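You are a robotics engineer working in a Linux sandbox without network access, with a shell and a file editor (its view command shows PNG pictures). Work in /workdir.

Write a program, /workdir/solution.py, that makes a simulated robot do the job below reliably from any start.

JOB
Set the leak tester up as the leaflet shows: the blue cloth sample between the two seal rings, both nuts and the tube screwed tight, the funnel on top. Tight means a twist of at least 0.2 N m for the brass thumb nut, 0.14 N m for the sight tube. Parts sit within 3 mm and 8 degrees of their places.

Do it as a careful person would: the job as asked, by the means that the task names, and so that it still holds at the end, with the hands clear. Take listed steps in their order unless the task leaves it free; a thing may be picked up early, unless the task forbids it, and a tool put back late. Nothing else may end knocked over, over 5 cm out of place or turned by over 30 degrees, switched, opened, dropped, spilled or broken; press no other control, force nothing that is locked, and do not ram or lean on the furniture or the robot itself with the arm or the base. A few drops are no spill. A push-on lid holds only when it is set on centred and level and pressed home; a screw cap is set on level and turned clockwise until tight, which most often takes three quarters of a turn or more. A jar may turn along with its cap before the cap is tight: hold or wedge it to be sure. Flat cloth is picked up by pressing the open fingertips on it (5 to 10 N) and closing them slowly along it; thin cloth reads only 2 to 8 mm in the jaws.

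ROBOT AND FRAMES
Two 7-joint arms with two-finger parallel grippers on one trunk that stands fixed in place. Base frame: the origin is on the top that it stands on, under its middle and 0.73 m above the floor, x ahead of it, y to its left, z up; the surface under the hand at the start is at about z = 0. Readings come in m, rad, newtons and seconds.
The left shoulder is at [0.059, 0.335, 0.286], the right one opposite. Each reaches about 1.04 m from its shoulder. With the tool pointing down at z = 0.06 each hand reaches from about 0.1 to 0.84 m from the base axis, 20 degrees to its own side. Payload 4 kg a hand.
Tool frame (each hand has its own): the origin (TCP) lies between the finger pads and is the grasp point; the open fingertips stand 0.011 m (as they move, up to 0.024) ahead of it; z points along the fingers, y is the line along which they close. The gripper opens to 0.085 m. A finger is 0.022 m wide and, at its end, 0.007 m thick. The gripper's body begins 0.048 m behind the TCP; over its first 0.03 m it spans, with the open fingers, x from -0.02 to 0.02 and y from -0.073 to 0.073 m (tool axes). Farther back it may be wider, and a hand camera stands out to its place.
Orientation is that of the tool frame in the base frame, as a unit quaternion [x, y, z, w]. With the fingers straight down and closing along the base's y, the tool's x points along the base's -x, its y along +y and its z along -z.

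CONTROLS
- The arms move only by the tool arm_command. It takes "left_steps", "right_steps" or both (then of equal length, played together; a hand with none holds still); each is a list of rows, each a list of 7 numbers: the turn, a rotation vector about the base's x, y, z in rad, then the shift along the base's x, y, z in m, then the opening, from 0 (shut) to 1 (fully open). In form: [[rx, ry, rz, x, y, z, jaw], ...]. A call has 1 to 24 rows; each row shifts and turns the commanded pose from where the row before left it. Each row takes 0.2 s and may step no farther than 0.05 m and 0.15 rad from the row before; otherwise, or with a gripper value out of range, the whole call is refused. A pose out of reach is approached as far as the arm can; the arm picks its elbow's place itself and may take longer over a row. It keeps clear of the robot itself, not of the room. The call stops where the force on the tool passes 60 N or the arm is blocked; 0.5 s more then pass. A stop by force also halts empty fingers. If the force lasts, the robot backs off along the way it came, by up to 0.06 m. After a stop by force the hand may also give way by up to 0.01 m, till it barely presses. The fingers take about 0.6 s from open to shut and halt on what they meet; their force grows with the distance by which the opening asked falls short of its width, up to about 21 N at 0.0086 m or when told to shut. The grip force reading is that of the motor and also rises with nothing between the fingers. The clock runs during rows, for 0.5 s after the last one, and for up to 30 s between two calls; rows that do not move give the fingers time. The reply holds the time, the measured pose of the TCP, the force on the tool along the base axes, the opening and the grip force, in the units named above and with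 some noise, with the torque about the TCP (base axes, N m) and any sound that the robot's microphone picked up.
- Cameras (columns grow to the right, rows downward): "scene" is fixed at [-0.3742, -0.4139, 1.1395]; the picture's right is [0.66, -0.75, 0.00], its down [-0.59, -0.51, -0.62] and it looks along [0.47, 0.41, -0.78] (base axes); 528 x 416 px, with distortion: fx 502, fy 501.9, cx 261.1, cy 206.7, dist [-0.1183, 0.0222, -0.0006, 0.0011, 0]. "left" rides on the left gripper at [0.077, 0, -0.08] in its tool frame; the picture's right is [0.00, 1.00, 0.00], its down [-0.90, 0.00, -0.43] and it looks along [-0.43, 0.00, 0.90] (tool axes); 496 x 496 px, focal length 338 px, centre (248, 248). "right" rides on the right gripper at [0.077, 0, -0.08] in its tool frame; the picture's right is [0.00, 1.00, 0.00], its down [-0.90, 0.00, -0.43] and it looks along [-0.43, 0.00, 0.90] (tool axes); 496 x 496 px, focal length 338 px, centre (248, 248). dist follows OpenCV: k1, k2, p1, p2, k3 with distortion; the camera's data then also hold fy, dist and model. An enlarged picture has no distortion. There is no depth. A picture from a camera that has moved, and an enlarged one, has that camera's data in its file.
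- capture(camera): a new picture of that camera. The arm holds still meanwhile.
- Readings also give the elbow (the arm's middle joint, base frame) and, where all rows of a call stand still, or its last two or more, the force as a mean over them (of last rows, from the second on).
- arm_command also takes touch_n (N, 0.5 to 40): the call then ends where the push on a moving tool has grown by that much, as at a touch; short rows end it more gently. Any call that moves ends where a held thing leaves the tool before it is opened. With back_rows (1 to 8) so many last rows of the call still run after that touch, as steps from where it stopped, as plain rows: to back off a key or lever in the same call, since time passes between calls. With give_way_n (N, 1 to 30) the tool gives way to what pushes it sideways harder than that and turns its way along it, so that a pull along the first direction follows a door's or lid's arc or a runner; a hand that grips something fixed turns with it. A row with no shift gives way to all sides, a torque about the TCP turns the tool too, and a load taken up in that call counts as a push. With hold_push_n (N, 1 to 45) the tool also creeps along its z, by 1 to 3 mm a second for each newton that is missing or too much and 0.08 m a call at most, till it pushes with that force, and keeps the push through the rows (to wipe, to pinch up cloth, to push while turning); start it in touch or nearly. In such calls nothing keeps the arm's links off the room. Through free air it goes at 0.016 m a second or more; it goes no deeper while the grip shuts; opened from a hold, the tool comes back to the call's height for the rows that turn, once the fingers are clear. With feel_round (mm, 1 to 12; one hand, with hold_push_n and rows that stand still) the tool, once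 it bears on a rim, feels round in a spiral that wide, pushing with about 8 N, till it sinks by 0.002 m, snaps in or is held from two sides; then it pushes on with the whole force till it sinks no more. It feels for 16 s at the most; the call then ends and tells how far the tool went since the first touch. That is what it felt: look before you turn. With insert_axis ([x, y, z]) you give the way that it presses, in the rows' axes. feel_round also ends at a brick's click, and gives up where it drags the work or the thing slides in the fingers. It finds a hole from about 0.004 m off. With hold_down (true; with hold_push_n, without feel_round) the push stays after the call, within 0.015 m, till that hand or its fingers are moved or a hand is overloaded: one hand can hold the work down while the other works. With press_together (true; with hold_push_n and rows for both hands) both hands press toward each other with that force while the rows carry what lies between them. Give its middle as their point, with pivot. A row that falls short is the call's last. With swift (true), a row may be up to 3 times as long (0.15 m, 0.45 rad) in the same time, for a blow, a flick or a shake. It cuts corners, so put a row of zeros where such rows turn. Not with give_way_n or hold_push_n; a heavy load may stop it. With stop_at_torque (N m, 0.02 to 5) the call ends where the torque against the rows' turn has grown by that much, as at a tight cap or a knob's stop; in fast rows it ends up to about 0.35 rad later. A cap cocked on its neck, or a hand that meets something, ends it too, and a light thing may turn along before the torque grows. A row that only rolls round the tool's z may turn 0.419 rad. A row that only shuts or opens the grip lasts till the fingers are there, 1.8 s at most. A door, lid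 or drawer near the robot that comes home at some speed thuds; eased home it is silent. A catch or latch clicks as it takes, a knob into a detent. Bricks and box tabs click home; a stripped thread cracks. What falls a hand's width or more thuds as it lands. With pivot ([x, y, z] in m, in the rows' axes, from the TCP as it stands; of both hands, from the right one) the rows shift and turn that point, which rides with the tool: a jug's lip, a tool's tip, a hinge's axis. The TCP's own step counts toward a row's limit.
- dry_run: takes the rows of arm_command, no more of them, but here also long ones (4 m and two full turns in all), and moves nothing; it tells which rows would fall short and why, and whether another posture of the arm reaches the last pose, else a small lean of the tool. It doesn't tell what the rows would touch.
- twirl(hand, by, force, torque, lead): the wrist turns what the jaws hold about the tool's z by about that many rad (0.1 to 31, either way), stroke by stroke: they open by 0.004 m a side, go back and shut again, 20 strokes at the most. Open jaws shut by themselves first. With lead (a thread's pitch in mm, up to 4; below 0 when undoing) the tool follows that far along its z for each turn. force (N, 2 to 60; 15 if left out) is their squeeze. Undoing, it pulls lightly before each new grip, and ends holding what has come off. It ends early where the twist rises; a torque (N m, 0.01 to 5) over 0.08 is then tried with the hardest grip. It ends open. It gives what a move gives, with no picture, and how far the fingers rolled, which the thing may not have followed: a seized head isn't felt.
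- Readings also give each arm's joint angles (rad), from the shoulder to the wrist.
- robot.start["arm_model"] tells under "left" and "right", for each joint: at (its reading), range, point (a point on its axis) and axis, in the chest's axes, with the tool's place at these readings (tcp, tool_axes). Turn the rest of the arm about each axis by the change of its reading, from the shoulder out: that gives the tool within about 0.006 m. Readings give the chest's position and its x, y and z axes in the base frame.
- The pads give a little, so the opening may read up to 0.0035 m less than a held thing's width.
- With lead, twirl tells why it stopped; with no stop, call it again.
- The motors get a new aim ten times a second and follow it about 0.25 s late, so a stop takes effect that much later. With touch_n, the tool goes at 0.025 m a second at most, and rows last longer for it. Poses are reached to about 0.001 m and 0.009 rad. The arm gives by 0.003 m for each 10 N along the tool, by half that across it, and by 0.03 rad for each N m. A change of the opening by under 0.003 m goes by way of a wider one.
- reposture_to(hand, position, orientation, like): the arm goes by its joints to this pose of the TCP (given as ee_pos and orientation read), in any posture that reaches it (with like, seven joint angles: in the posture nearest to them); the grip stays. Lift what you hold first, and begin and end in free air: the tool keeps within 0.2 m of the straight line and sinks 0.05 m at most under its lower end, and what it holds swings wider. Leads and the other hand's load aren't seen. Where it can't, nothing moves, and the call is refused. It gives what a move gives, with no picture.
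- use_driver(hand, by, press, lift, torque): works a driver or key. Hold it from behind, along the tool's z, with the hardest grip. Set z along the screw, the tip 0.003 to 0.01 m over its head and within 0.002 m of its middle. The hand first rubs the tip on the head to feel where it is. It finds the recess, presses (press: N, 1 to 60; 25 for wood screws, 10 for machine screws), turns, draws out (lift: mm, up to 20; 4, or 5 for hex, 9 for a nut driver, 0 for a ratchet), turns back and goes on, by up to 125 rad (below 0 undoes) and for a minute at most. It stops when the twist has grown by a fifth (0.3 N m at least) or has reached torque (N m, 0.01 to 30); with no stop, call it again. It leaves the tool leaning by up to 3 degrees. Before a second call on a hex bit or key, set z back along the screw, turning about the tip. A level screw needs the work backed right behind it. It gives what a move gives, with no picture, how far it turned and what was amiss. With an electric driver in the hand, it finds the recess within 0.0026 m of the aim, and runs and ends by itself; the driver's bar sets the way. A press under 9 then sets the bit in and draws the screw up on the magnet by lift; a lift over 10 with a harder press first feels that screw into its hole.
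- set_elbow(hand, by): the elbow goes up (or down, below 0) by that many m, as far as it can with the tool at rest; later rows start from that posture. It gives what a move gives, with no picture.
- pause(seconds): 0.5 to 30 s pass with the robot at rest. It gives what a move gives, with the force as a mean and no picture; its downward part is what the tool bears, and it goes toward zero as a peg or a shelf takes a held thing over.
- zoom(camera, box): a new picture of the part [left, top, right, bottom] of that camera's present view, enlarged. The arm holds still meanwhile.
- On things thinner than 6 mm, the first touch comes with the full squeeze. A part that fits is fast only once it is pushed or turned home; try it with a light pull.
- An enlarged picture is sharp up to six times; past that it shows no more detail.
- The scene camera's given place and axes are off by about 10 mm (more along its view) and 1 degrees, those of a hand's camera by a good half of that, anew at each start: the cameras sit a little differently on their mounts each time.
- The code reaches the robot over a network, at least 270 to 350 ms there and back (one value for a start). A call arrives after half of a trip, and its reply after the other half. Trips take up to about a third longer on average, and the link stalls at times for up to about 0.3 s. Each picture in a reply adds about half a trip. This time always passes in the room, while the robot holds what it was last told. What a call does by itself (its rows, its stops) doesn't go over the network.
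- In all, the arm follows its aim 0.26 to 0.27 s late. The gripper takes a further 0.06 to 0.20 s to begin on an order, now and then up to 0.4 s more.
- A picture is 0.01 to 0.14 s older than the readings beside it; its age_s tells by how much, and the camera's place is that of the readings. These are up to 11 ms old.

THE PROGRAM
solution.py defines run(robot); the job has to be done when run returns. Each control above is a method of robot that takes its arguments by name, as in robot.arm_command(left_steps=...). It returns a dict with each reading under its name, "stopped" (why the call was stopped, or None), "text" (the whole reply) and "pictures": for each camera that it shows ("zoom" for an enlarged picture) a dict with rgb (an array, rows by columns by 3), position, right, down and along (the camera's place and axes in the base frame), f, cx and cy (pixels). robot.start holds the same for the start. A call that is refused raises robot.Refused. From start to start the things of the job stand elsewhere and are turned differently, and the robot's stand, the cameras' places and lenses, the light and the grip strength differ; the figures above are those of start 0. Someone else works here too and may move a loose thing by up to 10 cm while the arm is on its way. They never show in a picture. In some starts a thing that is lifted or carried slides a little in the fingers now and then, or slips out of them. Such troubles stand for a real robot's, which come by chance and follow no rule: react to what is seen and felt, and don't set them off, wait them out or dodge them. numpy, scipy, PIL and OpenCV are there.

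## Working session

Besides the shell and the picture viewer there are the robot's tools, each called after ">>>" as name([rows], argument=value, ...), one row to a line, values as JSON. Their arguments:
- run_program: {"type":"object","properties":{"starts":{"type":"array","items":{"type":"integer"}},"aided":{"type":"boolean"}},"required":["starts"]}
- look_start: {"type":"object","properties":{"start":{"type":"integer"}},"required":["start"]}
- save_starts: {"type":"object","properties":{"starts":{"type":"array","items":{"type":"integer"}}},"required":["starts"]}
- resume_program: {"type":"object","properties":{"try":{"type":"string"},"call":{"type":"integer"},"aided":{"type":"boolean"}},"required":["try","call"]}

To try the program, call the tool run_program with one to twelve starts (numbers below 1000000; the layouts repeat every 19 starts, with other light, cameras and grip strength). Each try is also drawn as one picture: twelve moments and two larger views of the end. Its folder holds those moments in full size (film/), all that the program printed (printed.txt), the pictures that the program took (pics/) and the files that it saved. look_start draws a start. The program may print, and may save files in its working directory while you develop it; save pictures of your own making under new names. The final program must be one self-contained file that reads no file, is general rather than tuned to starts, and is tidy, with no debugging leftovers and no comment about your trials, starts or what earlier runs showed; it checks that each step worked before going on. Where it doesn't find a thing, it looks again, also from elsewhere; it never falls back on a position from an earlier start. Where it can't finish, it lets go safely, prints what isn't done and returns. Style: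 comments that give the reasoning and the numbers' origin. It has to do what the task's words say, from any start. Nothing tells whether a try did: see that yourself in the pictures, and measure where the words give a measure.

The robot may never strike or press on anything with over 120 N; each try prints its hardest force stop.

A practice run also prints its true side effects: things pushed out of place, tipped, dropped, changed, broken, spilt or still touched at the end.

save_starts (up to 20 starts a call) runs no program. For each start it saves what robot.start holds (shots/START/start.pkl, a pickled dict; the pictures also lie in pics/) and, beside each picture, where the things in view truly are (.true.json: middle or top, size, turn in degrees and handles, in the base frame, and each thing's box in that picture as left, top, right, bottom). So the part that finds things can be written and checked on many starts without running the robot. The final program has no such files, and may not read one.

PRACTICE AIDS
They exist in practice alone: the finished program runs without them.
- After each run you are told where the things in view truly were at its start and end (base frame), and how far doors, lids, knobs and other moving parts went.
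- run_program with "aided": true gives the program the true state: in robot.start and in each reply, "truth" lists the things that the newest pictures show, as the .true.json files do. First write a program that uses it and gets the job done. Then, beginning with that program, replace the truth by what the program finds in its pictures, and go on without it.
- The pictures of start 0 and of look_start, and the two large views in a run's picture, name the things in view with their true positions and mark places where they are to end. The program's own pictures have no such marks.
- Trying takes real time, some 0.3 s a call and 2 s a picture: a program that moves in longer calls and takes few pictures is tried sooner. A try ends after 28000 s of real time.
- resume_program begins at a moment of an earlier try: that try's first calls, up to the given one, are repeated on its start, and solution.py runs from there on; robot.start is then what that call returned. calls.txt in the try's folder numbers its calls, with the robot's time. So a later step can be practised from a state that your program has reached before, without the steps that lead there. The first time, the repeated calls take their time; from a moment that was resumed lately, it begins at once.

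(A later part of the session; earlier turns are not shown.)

>>> run_program(starts=[38,39,42,45,47,51])

```text
start 38: the program ran to its end; ended at 1877 s after 825 calls; force stops 0; side effects: none; picture: runs/013_start38/film.png
truly, at the start (base frame, m): tester base middle [0.387, 0.124, 0.049], turned 94.0 degrees; drip cup middle [0.279, 0.314, 0.013], turned 17.0 degrees; spacer post middle [0.239, 0.094, 0.02], turned -11.0 degrees; spacer post middle [0.218, 0.225, 0.02], turned 91.0 degrees; seal ring middle [0.249, -0.086, 0.019], turned -77.0 degrees; seal ring middle [0.279, -0.223, 0.019], turned -77.0 degrees; sample hoop middle [0.264, -0.155, 0.019], turned -77.0 degrees; socket plate middle [0.374, 0.485, 0.011], turned -25.0 degrees; funnel middle [0.346, -0.182, 0.034], turned -77.0 degrees; brass thumb nut middle [0.396, 0.327, 0.007], turned 36.0 degrees; brass thumb nut middle [0.358, 0.384, 0.007], turned -118.0 degrees; sight tube middle [0.326, -0.054, 0.078], turned -104.0 degrees; tester leaflet middle [0.564, 0.198, 0.133], turned -91.0 degrees; parts board middle [0.3, -0.147, 0.014], turned -77.0 degrees
truly, at the end (base frame, m): tester base middle [0.383, 0.127, 0.049], turned 94.0 degrees; drip cup middle [0.383, 0.128, 0.028], turned 0.0 degrees; spacer post middle [0.379, 0.187, 0.035], turned -25.0 degrees; spacer post middle [0.387, 0.067, 0.035], turned 45.0 degrees; pinned plate middle [0.383, 0.128, 0.066], turned -86.0 degrees; seal ring middle [0.383, 0.129, 0.066], turned -46.0 degrees; socket plate middle [0.382, 0.128, 0.089], turned -86.0 degrees; funnel middle [0.347, -0.183, 0.034], turned -77.0 degrees; brass thumb nut middle [0.387, 0.067, 0.095], turned 132.0 degrees; brass thumb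 nut middle [0.379, 0.187, 0.094], turned -56.0 degrees; sight tube middle [0.25, 0.1, 0.07], turned 155.0 degrees
.3  0.5 -0. ] 0.0 0.67 slid [-0.3  0.5 -0. ] 0.0 0.67 | press 0.3 [0.1 0.8 2.7] | 
1758 sight tube left  cost 0.1 lean 0.0  | found [0.7 0.4 0. ] z 0.0 [0. 0. 1.] 0.73 | gap 29.5 [ 0.1 -1.   0.2] [-0.9 -0.1 -0.5] | gripped [ 0.4  0.  -0. ] 0.51 | hold [-0.3  0.5 -0.1] 0.0 0.69 slid [-0.4  0.5 -0.3] 0.0 0.7 | press 0.3 [-0.1 -0.1  5.4] | 
1793 sight tube left  cost 0.1 lean 0.0  | found [0.2 0.1 0. ] z 0.0 [-0.  0.  1.] 0.68 | gap 29.3 [-0.4 -0.2  0.2] [-0.5  0.4  0.6] | gripped [ 0.2 -0.   0. ] 0.63 | hold [-0.2  0.3  0.1] 0.0 0.68 slid [-0.2  0.3  0.2] 0.0 0.68 | press -0.1 [-1.   0.5  3.3] | 
1835 sight tube left  cost 0.1 lean 0.0  | found [ 0.  -0.5  0. ] z 0.0 [-0.  0.  1.] 0.74 | gap 29.1 [0.2 0.2 0. ] [-0.1  0.   0.8] | gripped [-1.4 -0.  -0. ] 0.56 | hold [-0.2  0.1  0.1] 0.01 0.57 slid [-0.1  0.1  0.6] 0.01 0.58 | press -0.1 [-1.1 -0.1  2.7] | Stopped: the sight tube has failed 2 times
Not done: fit the sight tube, fit the funnel, tighten the sight tube

clock 1876.6 done 10

start 39: the program ran to its end; ended at 93 s after 42 calls; force stops 0; side effects: none; picture: runs/013_start39/film.png
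truly, at the start (base frame, m): tester base middle [0.172, 0.106, 0.049], turned 153.0 degrees; drip cup middle [0.373, -0.077, 0.013], turned 80.0 degrees; spacer post middle [0.445, -0.114, 0.02], turned 73.0 degrees; spacer post middle [0.363, 0.304, 0.02], turned 58.0 degrees; pinned plate middle [0.22, 0.317, 0.011], turned -39.0 degrees; seal ring middle [0.254, -0.19, 0.019], turned -110.0 degrees; seal ring middle [0.205, -0.321, 0.019], turned -110.0 degrees; sample hoop middle [0.23, -0.256, 0.019], turned -110.0 degrees; socket plate middle [0.579, 0.369, 0.011], turned -173.0 degrees; funnel middle [0.283, -0.324, 0.034], turned -110.0 degrees; brass thumb nut middle [0.435, 0.21, 0.007], turned -99.0 degrees; brass thumb nut middle [0.421, 0.15, 0.007], turned -110.0 degrees; sight tube middle [0.324, -0.189, 0.078], turned 138.0 degrees; tester leaflet middle [0.611, 0.057, 0.133], turned -90.0 degrees; parts board middle [0.264, -0.268, 0.014], turned -110.0 degrees
truly, at the end (base frame, m): tester base middle [0.172, 0.106, 0.049], turned 153.0 degrees; drip cup middle [0.373, -0.077, 0.013], turned 80.0 degrees; spacer post middle [0.363, 0.304, 0.02], turned 58.0 degrees; pinned plate middle [0.22, 0.317, 0.011], turned -39.0 degrees; seal ring middle [0.254, -0.19, 0.019], turned -110.0 degrees; seal ring middle [0.205, -0.321, 0.019], turned -110.0 degrees; sample hoop middle [0.23, -0.256, 0.019], turned -110.0 degrees; socket plate middle [0.579, 0.369, 0.011], turned -173.0 degrees; funnel middle [0.283, -0.324, 0.034], turned -110.0 degrees; brass thumb nut middle [0.435, 0.21, 0.007], turned -99.0 degrees; brass thumb nut middle [0.421, 0.15, 0.007], turned -110.0 degrees; sight tube middle [0.324, -0.189, 0.078], turned 138.0 degrees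; parts board middle [0.264, -0.268, 0.014], turned -110.0 degrees
find leaflet [(array([0.6  , 0.065, 0.135]), 0.5, 1.22)] | find base [(array([0.172, 0.098, 0.051]), 1.0, 1.11)] | calib left 8 [ 0.2 -4.8  2.9  0.9 -7.   4.1] 0.81 | Stopped: the right hand was held up on its way: None
Not done: fit the drip cup, fit the spacer post, fit the spacer post, fit the pinned plate, fit the seal ring, fit the sample hoop, fit the seal ring, fit the socket plate, fit the thumb nut, fit the thumb nut, fit the sight tube, fit the funnel, tighten the thumb nut, tighten the thumb nut, tighten the sight tube

clock 93.0 done 0

start 42: the program ran to its end; ended at 842 s after 476 calls; force stops 0; side effects: none; picture: runs/013_start42/film.png
truly, at the start (base frame, m): tester base middle [0.37, 0.226, 0.049], turned 98.0 degrees; drip cup middle [0.399, 0.037, 0.013], turned 137.0 degrees; spacer post middle [0.571, 0.474, 0.02], turned -133.0 degrees; spacer post middle [0.173, 0.269, 0.02], turned 99.0 degrees; pinned plate middle [0.158, 0.437, 0.011], turned 75.0 degrees; seal ring middle [0.332, -0.082, 0.019], turned -92.0 degrees; seal ring middle [0.328, -0.222, 0.019], turned -92.0 degrees; sample hoop middle [0.33, -0.152, 0.019], turned -92.0 degrees; socket plate middle [0.384, 0.482, 0.011], turned 62.0 degrees; funnel middle [0.444, -0.278, 0.019], turned -127.0 degrees; brass thumb nut middle [0.483, 0.166, 0.007], turned -75.0 degrees; brass thumb nut middle [0.479, 0.257, 0.007], turned -105.0 degrees; sight tube middle [0.405, -0.109, 0.078], turned -92.0 degrees; tester leaflet middle [0.62, 0.14, 0.133], turned -92.0 degrees; parts board middle [0.366, -0.153, 0.014], turned -92.0 degrees
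truly, at the end (base frame, m): tester base middle [0.37, 0.226, 0.049], turned 98.0 degrees; drip cup middle [0.371, 0.226, 0.028], turned 136.0 degrees; spacer post middle [0.379, 0.167, 0.035], turned 159.0 degrees; spacer post middle [0.226, 0.251, 0.02], turned 178.0 degrees; pinned plate middle [0.158, 0.437, 0.011], turned 75.0 degrees; seal ring middle [0.332, -0.082, 0.019], turned -92.0 degrees; seal ring middle [0.328, -0.222, 0.019], turned -92.0 degrees; sample hoop middle [0.33, -0.152, 0.019], turned -92.0 degrees; socket plate middle [0.384, 0.482, 0.011], turned 62.0 degrees; funnel middle [0.444, -0.278, 0.019], turned -127.0 degrees; brass thumb nut middle [0.483, 0.166, 0.007], turned -75.0 degrees; brass thumb nut middle [0.479, 0.257, 0.007], turned -105.0 degrees; sight tube middle [0.405, -0.109, 0.078], turned -92.0 degrees
0.7 -0.1] | gripped [-0.7  0.  -0. ] 0.56 | hold [ 0.2 -0.  -0.1] -0.01 0.62 slid [-1.   0.2 -2.6] -0.03 0.7 | press -1.8 [ 0.1 -0.9  1.9] | 
744 spacer post right  cost 0.2 lean 0.0  | found [1.2 1.  0. ] z 0.0 [0. 0. 1.] 0.67 | gap 17.2 [ 0.3 -0.2 -0.1] [ 0.5 -0.3  0.5] | gripped [-0.6 -0.   0. ] 0.54 | hold [-0.1 -0.  -0. ] -0.01 0.63 slid [-1.   0.1 -2.1] -0.03 0.71 | press 0.0 [0.2 0.9 2.7] | 
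782 spacer post right  cost 0.2 lean 0.0  | found [0.3 0.2 0. ] z 0.0 [-0.  0.  1.] 0.7 | gap 18.0 [ 0.1  0.7 -1.2] [0.6 0.9 0.4] | gripped [-0.4 -0.  -0. ] 0.57 | hold [-0.  0. -0.] -0.01 0.62 slid [-0.9  0.2 -1.9] -0.03 0.73 | press -1.6 [0.  0.2 3.6] | Stopped: the spacer post has failed 2 times
Not done: fit the spacer post, fit the pinned plate, fit the seal ring, fit the sample hoop, fit the seal ring, fit the socket plate, fit the thumb nut, fit the thumb nut, fit the sight tube, fit the funnel, tighten the thumb nut, tighten the thumb nut, tighten the sight tube

clock 842.2 done 2

start 45: the program ran to its end; ended at 1602 s after 615 calls; force stops 0; side effects: none; picture: runs/013_start45/film.png
truly, at the start (base frame, m): tester base middle [0.304, 0.138, 0.049], turned 123.0 degrees; drip cup middle [0.675, 0.275, 0.013], turned -77.0 degrees; spacer post middle [0.608, 0.184, 0.02], turned 175.0 degrees; spacer post middle [0.544, 0.185, 0.02], turned -135.0 degrees; pinned plate middle [0.596, 0.397, 0.011], turned -147.0 degrees; seal ring middle [0.034, -0.14, 0.019], turned -132.0 degrees; sample hoop middle [0.081, -0.088, 0.019], turned -132.0 degrees; socket plate middle [0.319, 0.46, 0.011], turned -120.0 degrees; funnel middle [0.105, -0.171, 0.034], turned -132.0 degrees; brass thumb nut middle [0.5, 0.13, 0.007], turned -168.0 degrees; brass thumb nut middle [0.528, 0.264, 0.007], turned -133.0 degrees; sight tube middle [0.366, -0.084, 0.015], turned 136.0 degrees; tester leaflet middle [0.518, -0.084, 0.133], turned -134.0 degrees; parts board middle [0.108, -0.113, 0.014], turned -132.0 degrees
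truly, at the end (base frame, m): tester base middle [0.303, 0.138, 0.049], turned 123.0 degrees; drip cup middle [0.303, 0.138, 0.028], turned -116.0 degrees; spacer post middle [0.336, 0.087, 0.035], turned 151.0 degrees; spacer post middle [0.27, 0.188, 0.035], turned -109.0 degrees; pinned plate middle [0.302, 0.138, 0.066], turned 123.0 degrees; seal ring middle [0.303, 0.136, 0.066], turned -117.0 degrees; sample hoop middle [0.302, 0.136, 0.071], turned -112.0 degrees; socket plate middle [0.303, 0.138, 0.089], turned 123.0 degrees; funnel middle [0.303, 0.137, 0.234], turned -83.0 degrees; brass thumb nut middle [0.336, 0.088, 0.095], turned -48.0 degrees; brass thumb nut middle [0.27, 0.188, 0.094], turned -66.0 degrees; sight tube middle [0.302, 0.138, 0.158], turned -143.0 degrees; tester leaflet middle [0.518, -0.084, 0.133], turned -134.0 degrees; parts board middle [0.107, -0.113, 0.014], turned -132.0 degrees
se is now the me | spun 93.9 [-0.6  0.2  0.2] [ 0.01 -0.03 -0.01] -0.6 | spun 92.7 [-1.9 -2.3  4.1] [ 0.   -0.02  0.01] 2.1 | STOP stopped in row 6 (right hand): the force on the tool changed by as much as was asked; the commanded  | pull 92.7 [-1.6 -3.5 -0.9] | twirl tool 89.4 count 92.2  13.963 5 gap 45 | twirl tool 88.7 count 91.7 the twist at the wrist rose to the torque ask 1.658 3 gap 45 | seated [ 0.2 -0.8] 0.61 | 
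1511 funnel left  cost 0.3 lean 0.0  | DRY left left hand would fall short: row 21 (row 21: the arm would meet the other arm; short by 0.032 m and 0.052 rad; another posture of the arm reaches the last pose) | found [-0.8  0.3  0. ] z 12.0 [ 0. -0.  1.] 0.89 | gap 54.8 [ 0.3 -0.2  0.2] [-1.   0.2 -0.7] | gripped [ 0. -0. -0.] 0.73 | tester [-0.5 -0.8] -0.001 0.59 | hold [ 0.2 -0.2  0.2] -0.0 0.75 slid [ 0.4 -0.2  0.3] -0.0 0.75 | press 212.1 [-1.2  0.9  3.5] | seated [-0.2  0.9] 0.97 | tester [-0.   0.3] -0.003 0.67 | The leak tester is set up.

clock 1601.7 done 12

start 47: the program ran to its end; ended at 1853 s after 852 calls; force stops 0; side effects: none; picture: runs/013_start47/film.png
truly, at the start (base frame, m): tester base middle [0.219, 0.086, 0.049], turned 160.0 degrees; drip cup middle [0.155, 0.262, 0.013], turned -8.0 degrees; spacer post middle [0.282, 0.2, 0.02], turned -23.0 degrees; spacer post middle [0.246, 0.262, 0.02], turned 128.0 degrees; pinned plate middle [0.276, 0.393, 0.011], turned -112.0 degrees; seal ring middle [0.298, -0.098, 0.019], turned -99.0 degrees; seal ring middle [0.277, -0.236, 0.019], turned -99.0 degrees; sample hoop middle [0.287, -0.167, 0.019], turned -99.0 degrees; socket plate middle [0.434, 0.409, 0.011], turned -72.0 degrees; funnel middle [0.354, -0.223, 0.034], turned -99.0 degrees; brass thumb nut middle [0.384, 0.183, 0.007], turned -39.0 degrees; brass thumb nut middle [0.339, 0.246, 0.007], turned -176.0 degrees; sight tube middle [0.326, 0.014, 0.015], turned 173.0 degrees; tester leaflet middle [0.526, 0.005, 0.133], turned -90.0 degrees; parts board middle [0.324, -0.172, 0.014], turned -99.0 degrees
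truly, at the end (base frame, m): tester base middle [0.217, 0.08, 0.049], turned 161.0 degrees; drip cup middle [0.218, 0.079, 0.028], turned 12.0 degrees; spacer post middle [0.161, 0.099, 0.035], turned 131.0 degrees; pinned plate middle [0.218, 0.08, 0.066], turned 161.0 degrees; seal ring middle [0.22, 0.08, 0.066], turned -78.0 degrees; sample hoop middle [0.22, 0.079, 0.071], turned -124.0 degrees; socket plate middle [0.217, 0.079, 0.089], turned -19.0 degrees; funnel middle [0.353, -0.223, 0.034], turned -99.0 degrees; brass thumb nut middle [0.274, 0.06, 0.096], turned -158.0 degrees; brass thumb nut middle [0.16, 0.099, 0.094], turned -165.0 degrees; sight tube middle [0.276, 0.2, 0.07], turned 145.0 degrees
3 -0.2] 0.0 0.58 slid [-1.  -0.3 -0.5] 0.0 0.59 | press -0.1 [ 0.6 -0.7  4. ] | 
1729 sight tube right  cost 0.1 lean 0.0  | found [ 0.7 -0.1  0. ] z 0.0 [-0. -0.  1.] 0.64 | gap 29.3 [-0.4 -0.4  0.5] [ 0.1 -0.7  0.2] | gripped [ 0.8 -0.   0. ] 0.49 | hold [0.3 0.3 0.1] -0.0 0.53 slid [0.5 0.3 0.6] 0.0 0.53 | press -0.1 [-0.6 -0.3  2.8] | 
1767 sight tube right  cost 0.1 lean 0.0  | found [-0.3  0.5  0. ] z 0.0 [-0. -0.  1.] 0.67 | gap 29.7 [ 0.1  0.5 -0.4] [ 0.3  0.4 -0.2] | gripped [0.1 0.  0. ] 0.56 | hold [-0.5 -0.2 -0.2] 0.0 0.63 slid [-0.6 -0.2 -0.4] 0.0 0.63 | press -0.2 [-0.6 -0.5  3.9] | 
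1808 sight tube right  cost 0.1 lean 0.0  | found [0.4 0.3 0. ] z 0.0 [ 0. -0.  1.] 0.67 | gap 30.1 [0.4 0.2 0.3] [-0.2  0.  -0.4] | gripped [-0.3  0.   0. ] 0.56 | hold [-0.3 -0.2 -0.1] 0.0 0.57 slid [-0.4 -0.2 -0.3] -0.0 0.54 | press -0.2 [-0.6 -0.6  4.2] | Stopped: the sight tube has failed 2 times
Not done: fit the sight tube, fit the funnel, tighten the sight tube

clock 1853.0 done 10

start 51: the program ran to its end; ended at 2201 s after 865 calls; force stops 0; side effects: none; picture: runs/013_start51/film.png
truly, at the start (base frame, m): tester base middle [0.297, 0.054, 0.049], turned 162.0 degrees; drip cup middle [0.188, 0.267, 0.013], turned 2.0 degrees; spacer post middle [0.283, 0.312, 0.02], turned -122.0 degrees; spacer post middle [0.365, 0.29, 0.02], turned -18.0 degrees; pinned plate middle [0.108, 0.46, 0.011], turned 3.0 degrees; seal ring middle [0.271, -0.133, 0.019], turned -73.0 degrees; seal ring middle [0.313, -0.266, 0.019], turned -73.0 degrees; sample hoop middle [0.292, -0.199, 0.019], turned -73.0 degrees; socket plate middle [0.373, 0.417, 0.011], turned -92.0 degrees; funnel middle [0.408, -0.284, 0.023], turned 46.0 degrees; brass thumb nut middle [0.409, 0.199, 0.007], turned -69.0 degrees; brass thumb nut middle [0.536, 0.38, 0.007], turned -18.0 degrees; sight tube middle [0.346, -0.088, 0.078], turned -138.0 degrees; tester leaflet middle [0.568, 0.127, 0.133], turned -89.0 degrees; parts board middle [0.327, -0.188, 0.014], turned -73.0 degrees
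truly, at the end (base frame, m): tester base middle [0.297, 0.055, 0.049], turned 162.0 degrees; pinned plate middle [0.297, 0.055, 0.066], turned 162.0 degrees; sample hoop middle [0.299, 0.054, 0.071], turned -24.0 degrees; socket plate middle [0.296, 0.054, 0.089], turned 162.0 degrees; funnel middle [0.295, 0.054, 0.234], turned -172.0 degrees; brass thumb nut middle [0.354, 0.036, 0.095], turned 18.0 degrees; brass thumb nut middle [0.24, 0.073, 0.094], turned -55.0 degrees; sight tube middle [0.296, 0.055, 0.158], turned -40.0 degrees
6 -2.5  2.4] [0.09 0.11 0.  ] 2.1 | STOP stopped in row 4 (left hand): the force on the tool changed by as much as was asked; the commanded p | pull 92.2 [ 0.1 -1.3  0.1] | twirl tool 89.3 count 92.6  12.915 5 gap 45 | twirl tool 88.7 count 91.9 the twist at the wrist rose to the torque ask 1.955 3 gap 45 | seated [-0.1 -1.8] 0.54 | 
2058 funnel right relay cost 4.5 lean -0.4  | found [-0.7  3.5  3.8] z 18.2 [ 0.52 -0.82  0.25] 0.78 | gap 54.1 [ 0.1 -0.1 -0.4] [-0.3  0.3  0.2] | gripped [ 0.3  0.  -0.5] 0.41 | hold [-0.7  0.2 -0.7] -0.0 0.81 slid [-0.7  0.2 -0.8] -0.0 0.8 | press 0.4 [-0.6  0.3  2.8] | 
2125 funnel right  cost 0.0 lean 0.0  | found [-0.   0.1  0. ] z 0.0 [0. 0. 1.] 0.84 | gap 55.2 [ 0.1 -0.2  0.2] [-0.5 -0.5 -0.1] | gripped [-0.5  0.   0. ] 0.71 | tester [-0.1  0.9] 0.003 0.57 | hold [0.2 0.2 0.3] 0.0 0.7 slid [0.5 0.2 0.4] -0.0 0.7 | press 212.2 [0.  0.4 4. ] | seated [-0.8  0.1] 0.94 | tester [ 0.2 -0.2] 0.000 0.69 | The leak tester is set up.

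clock 2200.5 done 12
```

```bash
cd /workdir; cat > pr.sh <<'E'
#!/bin/bash
# pr.sh RUN : printed.txt made short
grep -a -v '^$' runs/$1/printed.txt | sed -E 's/STOP stopped in row ([0-9]+) \((left|right) hand\): the force on the tool changed[^|]*/TOUCH\1 /g; s/the twist at the wrist rose[a-z ]*/TIGHT /g; s/\(array\(//g; s/  +/ /g; s/\[ /[/g; s/ \]/]/g; s/-0\.0 /0 /g; s/DRY (left|right) [a-z]+ hand would fall short: row[s]? [0-9, ]+/DRY /g; s/; another posture[^|]*//g'
E
chmod +x pr.sh; ./pr.sh 013_start38 | cut -c1-900 | head -30
```

```text
find leaflet [[0.544, 0.196, 0.135]), 0.5, 1.23)] | find base [[0.389, 0.125, 0.051]), 1.0, 1.08)] | calib left 8 [-2.1 -0.9 2.2 -5.7 6.5 20.6] 0.88 | calib right 7 [5.8 -0.4 -2.9 2.9 -8.8 7.4] 0.85 | find parts board [[0.299, -0.146, 0.014]), 1.0, 1.01)] | find pinned plate [[0.139, 0.47 , 0.01]), 1.0, 1.02)] | find socket plate [[0.374, 0.485, 0.01]), 1.0, 1.04)] | find funnel [[0.346, -0.182, 0.034]), 1.0, 1.39)] | find sample hoop [[0.264, -0.155, 0.019]), 1.0, 1.18)] | find seal ring [[0.249, -0.086, 0.019]), 1.0, 1.04), [0.279, -0.222, 0.019]), 1.0, 0.99)] | find thumb nut [[0.396, 0.327, 0.007]), 1.0, 1.12), [0.358, 0.384, 0.007]), 1.0, 1.11)] | find sight tube [[0.326, -0.053, 0.078]), 1.0, 1.29)] | find drip cup [[0.279, 0.314, 0.013]), 1.0, 1.04)] | find spacer post [[0.218, 0.225, 0.02]), 1.0, 1.1), [0.239, 0.094, 0.02]), 1.0, 1.02)] | 
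150 drip cup right cost 0.3 lean 0.0 | found [0.3 0.4 1.1] z 1.1 [-0. -0.01 1.] 0.83 | gap 40.4 [-0. 0.3 -0.3] [-1.2 -0.6 1.3] | gripped [1. 0. 0.] 0.43 | STOP stopped in row 8 (right hand): the held thing left the tool; the commanded pose is now the measured | drip cup: the fingers are empty
find drip cup [[0.295, 0.284, 0.013]), 1.0, 1.05)] | 
227 drip cup right cost 0.0 lean 0.0 | found [0.3 -0.6 0.] z 0.0 [0. 0. 1.] 0.79 | gap 40.4 [0.5 -0. 0.2] [-0.1 -0.9 0.4] | gripped [-0.6 -0. 0.] 0.5 | hold [0.6 -0.4 0.2] -0.01 0.63 slid [1. -0.5 0.7] -0.01 0.65 | tester [-0. -0.3] 0.001 0.84 | press 15.0 [-1. -0.6 3.5] | seated [0.3 0.6] 0.81 | 
272 spacer post right cost 0.0 lean 0.0 | found [0.6 0. 0.] z 0.0 [-0. -0. 1.] 0.72 | gap 18.1 [-0.1 0.2 -0.4] [-0.3 -0.5 -0.3] | gripped [-0.7 0. 0.] 0.44 | hold [-0.1 -0.4 0.] -0.01 0.76 slid [-0.3 -0.4 -0.6] -0.02 0.77 | tester [0.3 -0.1] 0.002 0.78 | press 15.3 [-1.1 -0.5 4.3] | seated [-0. 0.8] 0.96 | 
330 spacer post right cost 0.1 lean 0.0 | found [0.3 -0.1 0.] z 0.0 [0. 0. 1.] 0.78 | gap 17.4 [-0.1 -0.4 0.4] [0.3 0. 0.2] | gripped [-0.5 0. -0.] 0.37 | hold [0.1 -0.5 0.1] -0.01 0.66 slid [0.2 -0.5 0.1] -0.01 0.66 | tester [-0.1 0.2] -0.004 0.78 | press 83.8 [-0.6 -1.2 4.4] | STOP stopped in row 2 (right hand): it sank and bears again, or is held from two sides; the commanded pos | press 15.3 [-0.6 -0.8 3.3] | seated [0.3 0.2] 0.93 | 
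387 pinned plate left relay cost 3.6 lean 0.5 | found [-0.3 0.1 0.] z 0.0 [0. -0. 1.] 0.84 | gap 56.0 [0. -0.3 0.4] [0.2 -0.8 -0.5] | gripped [-0.1 -0. 0.1] 0.69 | hold [-0. 0.4 0.] 0.0 0.76 slid [-0. 0.4 0.] 0.0 0.77 | press 0.1 [-0.4 -0.2 2.4] | 
440 pinned plate right cost 0.6 lean 0.0 | found [-0. -0.7 0.] z 0.0 [0. -0. 1.] 0.88 | gap 55.9 [0.1 -0.4 0.3] [0. -0.6 -0.3] | gripped [-0.2 0. -0.] 0.64 | tester [0.3 -0.] -0.001 0.83 | hold [0.2 -0.5 0.3] 0.01 0.73 slid [0.3 -0.5 0.6] 0.0 0.73 | STOP stopped in row 23 (right hand): the held thing left the tool; the commanded pose is now the measured | pinned plate: the fingers are empty
514 seal ring right cost 0.3 lean 0.0 | found [-0.1 -0.7 0.] z 16.0 [0. -0. 1.] 0.66 | gap 43.7 [-0.8 0. -0.1] [0.2 0.5 0.7] | gripped [-0.9 0. -0.] 0.27 | seal ring: the seal ring is not between the fingers as planned
find seal ring [[0.279, -0.222, 0.019]), 1.0, 0.99), [0.25 , -0.087, 0.019]), 1.0, 0.98)] | 
557 seal ring right cost 0.3 lean 0.0 | found [-0.1 -0.3 0.] z 16.0 [0. -0. 1.] 0.64 | gap 43.4 [0. 0.1 0.4] [-0.4 0.2 0.7] | gripped [-0.8 0. -0.] 0.38 | hold [0.1 -0.4 0.] 0.01 0.67 slid [-0. -0.4 -0.1] 0.01 0.69 | tester [-0.3 -0.] 0.003 0.57 | press 63.7 [-0.8 -0.5 3.7] | seated [0.5 0.5] 0.89 | 
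602 sample hoop left cost 0.6 lean 0.0 | found [0.5 -0. 0.] z 16.0 [0. 0. 1.] 0.95 | gap 43.4 [-0. 0.1 0.4] [-0.7 -0.2 -0.3] | gripped [-0.6 0. 0.] 0.74 | hold [0.1 0.3 0.4] 0.01 0.78 slid [0.6 0.3 1.3] 0.01 0.73 | tester [-0.3 0.4] 0.001 0.64 | press 68.9 [-0.2 0.7 4.9] | seated [0.1 -0.8] 0.94 | 
674 seal ring left cost 0.4 lean 0.0 | found [0.7 -1.1 0.] z 16.0 [0. -0. 1.] 0.83 | gap 44.0 [0.1 -0.2 0.1] [-1.3 -0.3 0.9] | gripped [-0.2 0. -0.] 0.5 | hold [0.1 0.4 0.1] 0.01 0.7 slid [0. 0.4 0.] 0.01 0.7 | tester [0. -0.1] 0.001 0.66 | press 73.7 [-0.2 0.8 3.6] | seated [0.4 -0.7] 0.84 | 
730 socket plate left cost 0.2 lean 0.0 | found [-0.2 0.5 0.] z 0.0 [-0. -0. 1.] 0.74 | gap 55.7 [0.2 -0. 0.3] [0.6 -0.7 0.8] | gripped [-0.3 -0. 0.] 0.65 | tester [0.7 -0.2] 0.000 0.59 | hold [0.3 0.4 0.1] 0.0 0.74 slid [0.3 0.4 0.2] 0.0 0.74 | press 83.2 [0.1 1.2 2.8] | STOP stopped in row 2 (left hand): it sank and bears again, or is held from two sides; the commanded pose | press 79.2 [-0.4 0.4 2.4] | seated [-1.3 0.9] 0.85 | 
791 thumb nut left cost 0.0 lean 0.0 | found [-0. 0.3 0.] z 0.0 [0. 0. 1.] 0.48 | gap 26.9 [0.1 -0.3 -0.4] [-0.5 -0.1 -0.5] | gripped [-0.4 0. -0.] 0.32 | hold [-0. 0.3 -0.2] -0.01 0.46 slid [-0.1 0.3 -0.4] -0.02 0.46 | tester [-0.5 0.5] -0.001 0.74 | press 93.6 [-0.9 -0.1 5.4] | STOP stopped in row 2 (left hand): the torque grew by the amount asked; the commanded pose is now the mea | spun 93.3 [0.2 0.4 0.8] [-0.04 0.05 -0.05] -0.1 | spun 93.0 [0.3 0.3 5.] [0.07 0.06 0.03] 2.1 | TOUCH5 | pull 93.0 [-0.6 -0.4 -0.4] | twirl tool 90.7 count 90.7 14.312 6 gap 41 | twirl tool 90.0 count 88.4 14.155 6 gap 41 | seated [0.7 -0.9] 0.79 | 
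977 thumb nut left cost 0.0 lean 0.0 | found [-0.2 0.5 0.] z 0.0 [0. 0. 1.] 0.44 | gap 26.0 [0.7 0.5 -0.1] [0.1 0.3 -0.1] | gripped [-0.5 0. 0.] 0.33 | hold [-0. 0.2 -0.2] -0.01 0.5 slid [-0.2 0.3 -0.5] -0.03 0.5 | tester [0.3 -0.5] 0.006 0.73 | press 93.5 [-1.8 2.1 2.8] | STOP stopped in row 1 (left hand): the torque grew by the amount asked; the commanded pose is now the mea | spun 93.3 [1.9 -1.5 -1.] [-0.08 -0.05 0.01] 0.2 | spun 93.2 [0.1 -1.8 4.] [-0.02 0.04 0.03] 2.1 | TOUCH4 | pull 93.2 [0.4 -0.9 0.3] | twirl tool 92.8 count 90.6 14.486 6 gap 40 | twirl tool 90.9 count 88.1 15.708 6 gap 39 | twirl tool 90.1 count 86.7 TIGHT 9.111 6 gap 40 | seated [-0.3 -0.2] 0.78 | 
1245 tighten left | found [-1.8 1.6 0.] z 88.4 [-0. 0. 1.] 0.41 | twirl tool 88.1 count 87.8 TIGHT 4.049 4 gap 40 | seated [0.5 -0.] 0.78 | 
1309 tighten left | found [-0.4 1. 0.] z 86.7 [0. 0. 1.] 0.44 | twirl tool 87.1 count 86.6 TIGHT 0.489 2 gap 40 | seated [-0. -0.1] 0.83 | 
1351 tighten left | found [-0.9 -0.1 0.] z 87.8 [0. 0. 1.] 0.43 | twirl tool 87.7 count 87.7 TIGHT 0.471 2 gap 40 | seated [0.1 0.2] 0.79 | 
1391 tighten left | found [0.2 0.2 0.] z 86.6 [0. -0. 1.] 0.43 | twirl tool 86.6 count 86.6 TIGHT 0.017 2 gap 39 | seated [-0.4 0.] 0.8 | 
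1431 sight tube left cost 0.0 lean 0.0 | found [0.7 -0.3 0.] z 8.0 [0. 0. 1.] 0.76 | gap 29.7 [0. -0.7 -0.3] [0.1 0.6 0.4] | gripped [-0.3 0. -0.] 0.61 | hold [-0.2 -0.2 -0.] 0 0.69 slid [-0.3 -0.2 -0.3] 0 0.69 | tester [-0.8 -0.1] -0.002 0.67 | press 93.4 [-1.2 1.1 3.3] | sight tube: the sight tube stops -5 mm above its place
hold [0.3 0.4 0.] 0.0 0.76 slid [0.3 0.4 -0.] 0.0 0.76 | tester [-2.9 3.] -0.003 0.57 | press 93.8 [-1.4 1.4 3.6] | sight tube: the sight tube stops -4 mm above its place
hold [1.2 0.2 0.] -0.01 0.6 slid [0.7 0.2 -1.9] 0.0 0.55 | press -0.3 [-0.9 0.9 3.5] | 
1514 sight tube left cost 0.1 lean 0.0 | found [-0.1 -0.3 0.] z 0.0 [0. 0. 1.] 0.72 | gap 29.7 [0.1 -0.4 0.4] [0.8 0.2 0.2] | gripped [-0.2 -0. 0.] 0.6 | hold [-0.1 0.4 -0.1] 0.0 0.69 slid [-0.1 0.4 -0.1] 0 0.69 | press -0.1 [0. 0. 2.7] | 
1555 sight tube left cost 0.1 lean 0.0 | found [-0. -0.6 0.] z 0.0 [-0. 0. 1.] 0.73 | gap 29.8 [-0.2 0.6 0.] [0.6 -0.3 -0.7] | gripped [-0.1 0. -0.] 0.6 | hold [-0.3 0.1 -0.] 0.0 0.62 slid [-0.3 0.2 -0.2] 0.0 0.62 | press 0.3 [0.6 0.1 2.1] | 
1590 sight tube left cost 0.1 lean 0.0 | found [0.2 -0.2 0.] z 0.0 [0. -0. 1.] 0.72 | gap 30.0 [-0.4 -0. -0.1] [-0.6 1.2 -0.1] | gripped [-0.2 -0. -0.] 0.58 | hold [-0.3 -0.1 0.1] 0.0 0.58 slid [-0.2 -0.1 0.4] 0.0 0.59 | press 0 [0.5 1. 3.1] | 
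1631 sight tube left cost 0.1 lean 0.0 | found [0.2 -0. 0.] z 0.0 [-0. 0. 1.] 0.75 | gap 29.8 [0.6 -0.1 0.] [0.5 0.7 0.1] | gripped [-0.4 -0. 0.] 0.62 | hold [-0. 0.3 -0.1] 0 0.68 slid [-0.1 0.3 -0.2] 0 0.68 | press 0.1 [0.3 0. 3.1] | 
1673 sight tube left cost 0.1 lean 0.0 | found [0.1 -0.3 0.] z 0.0 [0. 0. 1.] 0.75 | gap 29.3 [0.4 -0.2 -0.1] [0.1 -0.6 -0.3] | gripped [-0.1 -0. 0.] 0.62 | hold [-0.1 0.3 -0.1] 0.0 0.69 slid [-0.1 0.3 -0.1] 0.0 0.69 | press 0.0 [-0.6 0.1 2.9] | 
1712 sight tube left cost 0.1 lean 0.0 | found [-0.2 -0.1 0.] z 0.0 [-0. 0. 1.] 0.75 | gap 30.1 [0. -0. 0.3] [-0.1 0.5 0.7] | gripped [0. -0. 0.] 0.51 | hold [-0.3 0.5 -0.] 0.0 0.67 slid [-0.3 0.5 -0.] 0.0 0.67 | press 0.3 [0.1 0.8 2.7] | 
1758 sight tube left cost 0.1 lean 0.0 | found [0.7 0.4 0.] z 0.0 [0. 0. 1.] 0.73 | gap 29.5 [0.1 -1. 0.2] [-0.9 -0.1 -0.5] | gripped [0.4 0. -0.] 0.51 | hold [-0.3 0.5 -0.1] 0.0 0.69 slid [-0.4 0.5 -0.3] 0.0 0.7 | press 0.3 [-0.1 -0.1 5.4] | 
```

```bash
cd /workdir && ./pr.sh 013_start42 | cut -c1-700 | sed -n 2,9p; echo; tail -4 runs/013_start39/calls.txt; echo; ./pr.sh 013_start47 | cut -c1-800 | sed -n '2,19p' | sed -E 's/ slid [^|]*//g; s/\| gap[^|]*//g'
```

```text
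151 drip cup left cost 0.0 lean 0.0 | found [-0.5 0.4 0.] z 0.0 [0. -0. 1.] 0.79 | gap 40.9 [0.5 0.2 -0.2] [0.5 0.4 0.6] | gripped [-0. -0. -0.] 0.59 | hold [0.5 0.3 0.3] -0.01 0.65 slid [0.9 0.3 0.9] -0.01 0.66 | tester [-0.3 0.5] 0.002 0.87 | press 15.5 [-0.5 -0.9 3.1] | seated [0.1 -0.3] 0.79 | 
247 spacer post left cost 0.0 lean 0.0 | found [0.3 0.5 0.] z 0.0 [-0. 0. 1.] 0.68 | gap 17.1 [-0.2 0.3 -0.3] [0.6 -0.3 -0.6] | gripped [-0.2 -0. -0.] 0.56 | hold [-0.3 0.2 0.2] -0.01 0.74 slid [-0. 0.2 0.7] -0.01 0.75 | tester [0.3 -0.1] -0.003 0.8 | press 15.4 [-0.4 0.1 4.2] | seated [0.1 0.1] 0.95 | 
304 spacer post right cost 0.5 lean 0.0 | found [0.6 -0.2 0.] z 0.0 [-0. 0. 1.] 0.69 | spacer post: the fingers are empty
find spacer post [[0.173, 0.269, 0.02]), 1.0, 1.02)] | 
359 spacer post right cost 0.2 lean 0.0 | found [-0.7 0.3 0.] z 0.0 [0. 0. 1.] 0.66 | spacer post: the fingers are empty
find spacer post [[0.174, 0.269, 0.02]), 1.0, 1.07)] | 
403 spacer post right cost 0.2 lean 0.0 | found [0.2 0.1 0.] z 0.0 [-0. 0. 1.] 0.71 | gap 18.2 [-0.2 -0. -0.4] [-0.9 -0.4 1.] | gripped [-0.6 0. 0.] 0.56 | hold [-0.3 0. -0.1] -0.01 0.57 slid [-1.2 0.2 -2.3] -0.03 0.66 | press -1.2 [-0.4 -0.4 3.2] | 
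444 spacer post right cost 0.2 lean 0.0 | found [1. 1.3 0.] z 0.0 [-0. 0. 1.] 0.67 | gap 17.4 [-0.3 -0.1 -0.3] [-0.8 -0.4 -0.1] | gripped [-0.8 0. -0.] 0.5 | hold [0.1 0.2 -0.] -0.01 0.55 slid [-0.5 0.2 -1.8] -0.03 0.67 | press -1.4 [0.2 0.3 3.] | 

39 84.7 s arm_command
40 85.2 s dry_run
41 91.2 s arm_command
42 93.0 s arm_command

136 drip cup right cost 0.6 lean 0.0 | found [-0.2 -0.3 0.] z 0.0 [0. 0. 1.] 0.77 | gripped [0.1 -0. 0.] 0.6 | hold [0.3 -0.2 0.1] -0.01 0.61| tester [0.1 -0.2] -0.001 0.94 | press 15.3 [-0.5 -0.9 3.4] | seated [0.1 0.7] 0.76 | 
229 spacer post right cost 0.1 lean 0.0 | found [0.1 -0.3 -0.4] z -0.4 [0. 0.01 1.] 0.68 | gripped [-0.2 -0. 0.] 0.65 | hold [0.2 -0.2 0.2] -0.02 0.69| tester [-0. -0.1] -0.000 0.75 | press 83.4 [-0.4 -0.6 2.4] | STOP stopped in row 2 (right hand): it sank and bears again, or is held from two sides; the commanded pos | press 14.7 [-0.1 -0.9 4.7] | seated [-0.5 0.1] 0.91 | 
296 spacer post right cost 0.1 lean 0.0 | found [0.4 -0.3 0.] z 0.0 [0. 0. 1.] 0.63 | gripped [0. -0. 0.] 0.51 | hold [-0. -0.1 0.1] -0.01 0.72| tester [0.6 0.1] 0.004 0.81 | press 15.3 [-1.2 -2.4 4.7] | seated [-0.1 0.7] 0.92 | 
359 pinned plate right relay cost 2.6 lean -0.2 | found [-0.3 -0.5 0.] z 0.0 [-0. -0. 1.] 0.88 | gripped [0.1 -0. 0.] 0.78 | hold [-0.1 -0.2 0.1] 0 0.77| press 0.1 [-0.1 2.1 2.3] | 
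397 pinned plate right cost 0.3 lean 0.0 | found [-0.5 -0.2 0.] z 0.0 [0. 0. 1.] 0.89 | gripped [0.4 -0. 0.] 0.82 | tester [-0.4 0.6] -0.006 0.78 | hold [-0. -0.2 -0.2] 0.0 0.77| press 55.1 [0.6 -0.4 2.7] | seated [0. 0.5] 0.95 | 
452 seal ring right cost 0.3 lean 0.0 | found [-0.5 -0.2 0.] z 16.0 [0. 0. 1.] 0.7 | gripped [-0.4 -0. 0.] 0.49 | hold [-0. -0.2 0.1] 0.0 0.65| tester [0.2 -0.7] 0.001 0.82 | press 64.3 [-0.5 -1. 4.6] | seated [0.1 0.1] 0.89 | 
500 sample hoop right cost 0.5 lean 0.0 | found [0.3 0.2 0.] z 16.0 [0. -0. 1.] 0.94 | gripped [0. -0. 0.] 0.81 | hold [0.1 -0.2 0.1] 0.0 0.69| tester [-0. 0.2] 0.001 0.75 | press 69.0 [-0.5 -0.4 4.4] | seated [-0. -0.5] 0.94 | 
546 seal ring left cost 0.7 lean 0.0 | found [0.4 0.1 0.] z 16.0 [0. -0. 1.] 0.8 | gripped [-0.9 0. -0.] 0.27 | seal ring: the seal ring is not between the fingers as planned
find seal ring [[0.277, -0.237, 0.019]), 1.0, 0.97)] | 
600 seal ring left cost 0.4 lean 0.0 | found [-0.1 -0.4 0.] z 16.0 [0. 0. 1.] 0.63 | gripped [-0.2 -0. -0.] 0.5 | hold [0.1 -0.1 0.1] 0.0 0.68| tester [0.4 0.3] -0.001 0.76 | press 73.9 [-0.6 -0.5 5.3] | seated [0.2 0.2] 0.89 | 
653 socket plate left cost 0.3 lean 0.0 | found [-0. -0.1 0.] z 0.0 [0. -0. 1.] 0.75 | gripped [0.5 -0. -0.] 0.68 | tester [-0.2 -0.5] -0.001 0.83 | hold [0.2 0.1 0.1] 0.0 0.21| press 79.5 [0.2 -0.1 2.5] | seated [-0.1 0.2] 0.8 | 
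701 thumb nut left cost 0.0 lean 0.0 | found [-0.1 0.1 0.] z 0.0 [0. 0. 1.] 0.43 | gripped [0.9 -0. -0.] 0.33 | hold [-0.1 -0.2 -0.3] -0.02 0.46| tester [-0.3 -0.1] -0.001 0.7 | press 94.7 [1.2 0.2 4.3] | STOP stopped in row 1 (left hand): the torque grew by the amount asked; the commanded pose is now the mea | spun 94.4 [0.7 0.2 -0.6] [0. -0.06 -0.04] -0.1 | spun 94.1 [-2.6 2.1 3.6] [0. 0.03 0.02] 2.1 | TOUCH5 | pull 94.1 [-2.6 1.9 1.3] | twirl tool 91.9 count 90.6 14.661 6 gap 40 | twirl tool 90.1 count 88.6 12.392 5 gap 40 | twirl tool 89.7 count 88.4 1.414 2 gap 40 | seated [0.2 0.9] 0.78 | 
906 thumb nut left cost 0.3 lean 0.0 | found [0.3 0. 0.] z 0.0 [-0. 0. 1.] 0.39 | thumb nut: the thumb nut is not where it was
find thumb nut [[0.339, 0.246, 0.007]), 1.0, 1.09)] | 
934 thumb nut left cost 0.3 lean 0.0 | found [0.3 -0.1 0.] z 0.0 [0. 0. 1.] 0.42 | gripped [-1.3 0. 0.] 0.44 | hold [0. -0.1 -0.2] -0.01 0.45| tester [0.3 0.4] 0.002 0.8 | press 93.3 [-0.9 -0.5 3.3] | STOP stopped in row 2 (left hand): the torque grew by the amount asked; the commanded pose is now the mea | spun 93.3 [-1. -0.6 0.3] [-0.05 0.02 0.] -0.3 | spun 92.8 [-3.8 5. 4.5] [-0.04 0.04 -0.06] 2.1 | TOUCH4 | pull 92.9 [-2.9 2. 1.1] | twirl tool 91.7 count 90.5 15.01 6 gap 39 | twirl tool 89.6 count 88.5 12.566 5 gap 39 | twirl tool 88.4 count 86.7 11.868 6 gap 39 | twirl tool 88.4 count 86.5 TIGHT 0.698 3 gap 40 | seated [-0.5 1.6] 0.85 | 
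1207 tighten left | found [-0.5 -0.4 0.] z 88.4 [0. 0. 1.] 0.41 | twirl tool 88.4 count 88.0 TIGHT 2.304 3 gap 40 | seated [-0.3 -0.5] 0.8 | 
1249 tighten left | found [-0.1 -0.7 0.] z 86.5 [0. 0. 1.] 0.44 | twirl tool 86.4 count 86.5 TIGHT 0.297 2 gap 40 | seated [0.1 0.2] 0.8 | 
1288 tighten left | found [0.3 0.4 0.] z 88.0 [-0. -0. 1.] 0.4 | thumb nut: the thumb nut is not where it was
```

```bash
cd /workdir && F='s/\| gap[^|]*//g; s/\| gripped[^|]*//g; s/STOP stopped in row . \((left|right) hand\): (the torque grew|it sank)[^|]*/S/g; s/\| spun[^|]*//g; s/\| twirl[^|T]*\|/|/g'; ./pr.sh 013_start47 | grep -a "^653" | cut -c1-300;  ./pr.sh 013_start47 | sed -n '22,25p' | sed -E "$F" | cut -c1-500; echo; ./pr.sh 013_start45 | sed -E "$F" | sed -E 's/ slid [^|]*//g' | cut -c1-520 | tail -n +2
```

```text
653 socket plate left cost 0.3 lean 0.0 | found [-0. -0.1 0.] z 0.0 [0. -0. 1.] 0.75 | gap 56.2 [0.2 -0.4 -0.2] [-0.3 0.2 -0.6] | gripped [0.5 -0. -0.] 0.68 | tester [-0.2 -0.5] -0.001 0.83 | hold [0.2 0.1 0.1] 0.0 0.21 slid [0.2 -0.2 -4.7] 0.0 0.75 | press 79.5 [0.2 -0.1 2.5] | seated [-0.1 0.2] 0.
1366 sight tube left relay cost 6.5 lean 1.6 narrow | found [-2.5 0.5 0.] z 15.0 [0.13 0.99 0.] 0.49 | hold [0. -0.1 -0.1] 0.01 0.8 slid [-0.5 -0.1 0.] 0.02 0.79 | press 15.2 [0.6 0.7 3.8] | 
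1434 sight tube right relay cost 6.7 lean 1.0 | found [-0.3 0.5 0.] z 15.0 [-0.5 0.86 0.] 0.5 | hold [-0.1 0. 0.] 0 0.5 slid [-0.7 0. -0.4] 0.0 0.51 | press 0.7 [0.1 -0.5 2.8] | 
1500 sight tube right cost 0.3 lean 0.0 | found [-0.5 -0.3 0.] z 0.0 [0. -0. 1.] 0.68 | hold [-0.2 0.3 -0.1] 0.01 0.59 slid [-0.5 0.3 -0.4] 0.02 0.61 | tester [-0.7 -0.8] 0.004 0.47 | tester [-0.6 0.6] -0.006 0.65 | press 93.8 [-4.9 1. 3.6] | sight tube: the sight tube stops -4 mm above its place
hold [1. -0.1 -0.1] 0 0.67 slid [0.7 -0.2 -1.] 0 0.65 | tester [-1. -2.9] -0.000 0.63 | press 93.6 [-3.3 2.6 3.2] | sight tube: the sight tube stops -4 mm above its place

120 drip cup left cost 0.0 lean 0.0 | found [0.1 0.3 0.] z 0.0 [-0. -0. 1.] 0.79 | hold [0.4 -0.2 0.2] -0.01 0.67| tester [-0.3 -0.6] -0.001 0.95 | press 15.4 [-0.5 1.6 3.7] | seated [-0.1 0.4] 0.73 | 
199 spacer post left cost 0.1 lean 0.0 | found [0.5 0.2 0.] z 0.0 [0. 0. 1.] 0.72 | hold [-0. -0.1 0.2] -0.01 0.59| tester [-0.4 0.1] 0.002 0.93 | press 83.7 [-0.3 1. 2.6] | S| press 14.8 [-0.1 1. 1.9] | seated [0.7 -0.6] 0.95 | 
269 spacer post right cost 0.8 lean 0.0 | found [0.3 -0.7 -0.9] z -0.9 [0. 0.01 1.] 0.74 | hold [0.2 0.1 0.2] -0.01 0.61| tester [0.6 0.1] -0.002 0.7 | press 14.6 [-0.5 -0.8 2.9] | seated [0.5 0.7] 0.93 | 
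326 pinned plate left cost 0.4 lean 0.0 | found [0.1 -0.2 0.] z 0.0 [-0. -0. 1.] 0.88 | STOP stopped in row 7 (left hand): the held thing left the tool; the commanded pose is now the measured o | pinned plate: the fingers are empty
find pinned plate [[0.575, 0.35 , 0.01]), 1.0, 1.07)] | 
377 pinned plate left cost 0.1 lean 0.0 | found [-0.4 -0. 0.] z 0.0 [0. 0. 1.] 0.89 | tester [-0.5 -0.] -0.001 0.8 | hold [0.2 -0.2 0.2] 0.0 0.76| press 55.3 [0.5 -0.2 3.] | seated [-0.5 0.1] 0.94 | 
433 seal ring left cost 0.3 lean 0.0 | found [-0.5 -0. 0.] z 16.0 [0. -0. 1.] 0.75 | hold [0. -0.2 0.3] 0.01 0.72| tester [0.4 -0.1] -0.000 0.83 | press 63.9 [-0.7 -0.3 2.2] | seated [0.6 -0.9] 0.91 | 
485 sample hoop left cost 0.3 lean 0.0 | found [-0.2 0.3 0.] z 16.0 [-0. 0. 1.] 0.95 | hold [-0. -0.3 0.2] 0.01 0.77| tester [-0.3 0.1] 0.000 0.85 | press 69.3 [-0.2 0.5 6.4] | seated [-0.3 -0.6] 0.92 | 
541 seal ring left cost 0.3 lean 0.0 | found [-0.6 -0.5 1.] z 17.0 [-0.01 0.01 1.] 0.72 | hold [-0.3 -0.2 -0.3] 0 0.72| tester [0.4 0.1] -0.000 0.85 | press 74.7 [-0.4 1. 4.] | seated [-0.4 0.3] 0.87 | 
589 socket plate left cost 0.2 lean 0.0 | found [0.2 0.3 0.] z 0.0 [0. 0. 1.] 0.76 | tester [-0.3 -0.4] -0.000 0.75 | hold [0.1 -0.2 0.1] 0.0 0.7| press 79.3 [0.4 0.2 3.4] | seated [0.9 0.1] 0.86 | 
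654 thumb nut left cost 0.0 lean 0.0 | found [0.5 0.1 0.] z 0.0 [0. 0. 1.] 0.44 | hold [-0.1 -0. -0.2] -0.01 0.47| tester [-0.2 0.3] 0.002 0.91 | press 93.4 [0.1 -1.3 5.7] | S| TOUCH4 | pull 92.3 [3.1 -1.2 -0.6] | twirl tool 89.3 count 88.4 13.98 6 gap 40 | seated [0.1 -0.3] 0.82 | 
837 thumb nut left cost 0.1 lean 0.0 | found [0.4 -0. 0.] z 0.0 [0. 0. 1.] 0.46 | hold [-0. -0.3 -0.2] -0.02 0.53| tester [-0.2 -0.5] -0.003 0.76 | press 93.5 [-0.3 0.5 4.1] | S| TOUCH4 | pull 92.4 [-0.2 0.8 0.1] | twirl tool 88.2 count 88.5 12.566 5 gap 40 | twirl tool 85.1 count 86.6 TIGHT 0.017 2 gap 39 | seated [0.8 0.2] 0.79 | 
1116 tighten left | found [-0.1 1. 0.] z 88.4 [0. 0. 1.] 0.42 | twirl tool 87.7 count 87.7 TIGHT 4.224 4 gap 40 | seated [0.5 -0.1] 0.82 | 
1174 tighten left | found [-0.9 0.4 0.] z 86.6 [-0. -0. 1.] 0.46 | twirl tool 88.8 count 85.9 TIGHT 4.712 4 gap 40 | seated [0.7 0.9] 0.81 | 
1224 tighten left | found [-0.7 0.2 0.] z 87.7 [-0. 0. 1.] 0.41 | twirl tool 88.3 count 87.6 TIGHT 0.698 2 gap 40 | seated [0.5 0.1] 0.76 | 
1258 tighten left | found [-0.3 -1.4 0.9] z 86.8 [-0.03 0.05 1.] 0.49 | twirl tool 86.8 count 86.7 TIGHT 0.297 2 gap 40 | seated [-0.1 0.] 0.87 | 
1292 sight tube right relay cost 10.8 lean -0.9 narrow | found [-0.4 0.1 0.] z 15.0 [0.69 0.73 0.] 0.59 | hold [-0.6 -0.1 -1.1] 0.01 0.65| press -0.1 [-1.1 0.9 3.] | 
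1368 sight tube right cost 0.0 lean 0.0 | found [-0.2 0.7 0.] z 0.0 [-0. 0. 1.] 0.63 | hold [-0.3 -0. 0.1] 0.0 0.69| tester [-0.5 0.4] 0.005 0.55 | press 98.4 [-0.2 -0.3 3.6] | S| TOUCH6 | pull 92.7 [-1.6 -3.5 -0.9] | twirl tool 88.7 count 91.7 TIGHT 1.658 3 gap 45 | seated [0.2 -0.8] 0.61 | 
1511 funnel left cost 0.3 lean 0.0 | DRY (row 21: the arm would meet the other arm; short by 0.032 m and 0.052 rad| found [-0.8 0.3 0.] z 12.0 [0. -0. 1.] 0.89 | tester [-0.5 -0.8] -0.001 0.59 | hold [0.2 -0.2 0.2] 0 0.75| press 212.1 [-1.2 0.9 3.5] | seated [-0.2 0.9] 0.97 | tester [-0. 0.3] -0.003 0.67 | The leak tester is set up.
clock 1601.7 done 12
```

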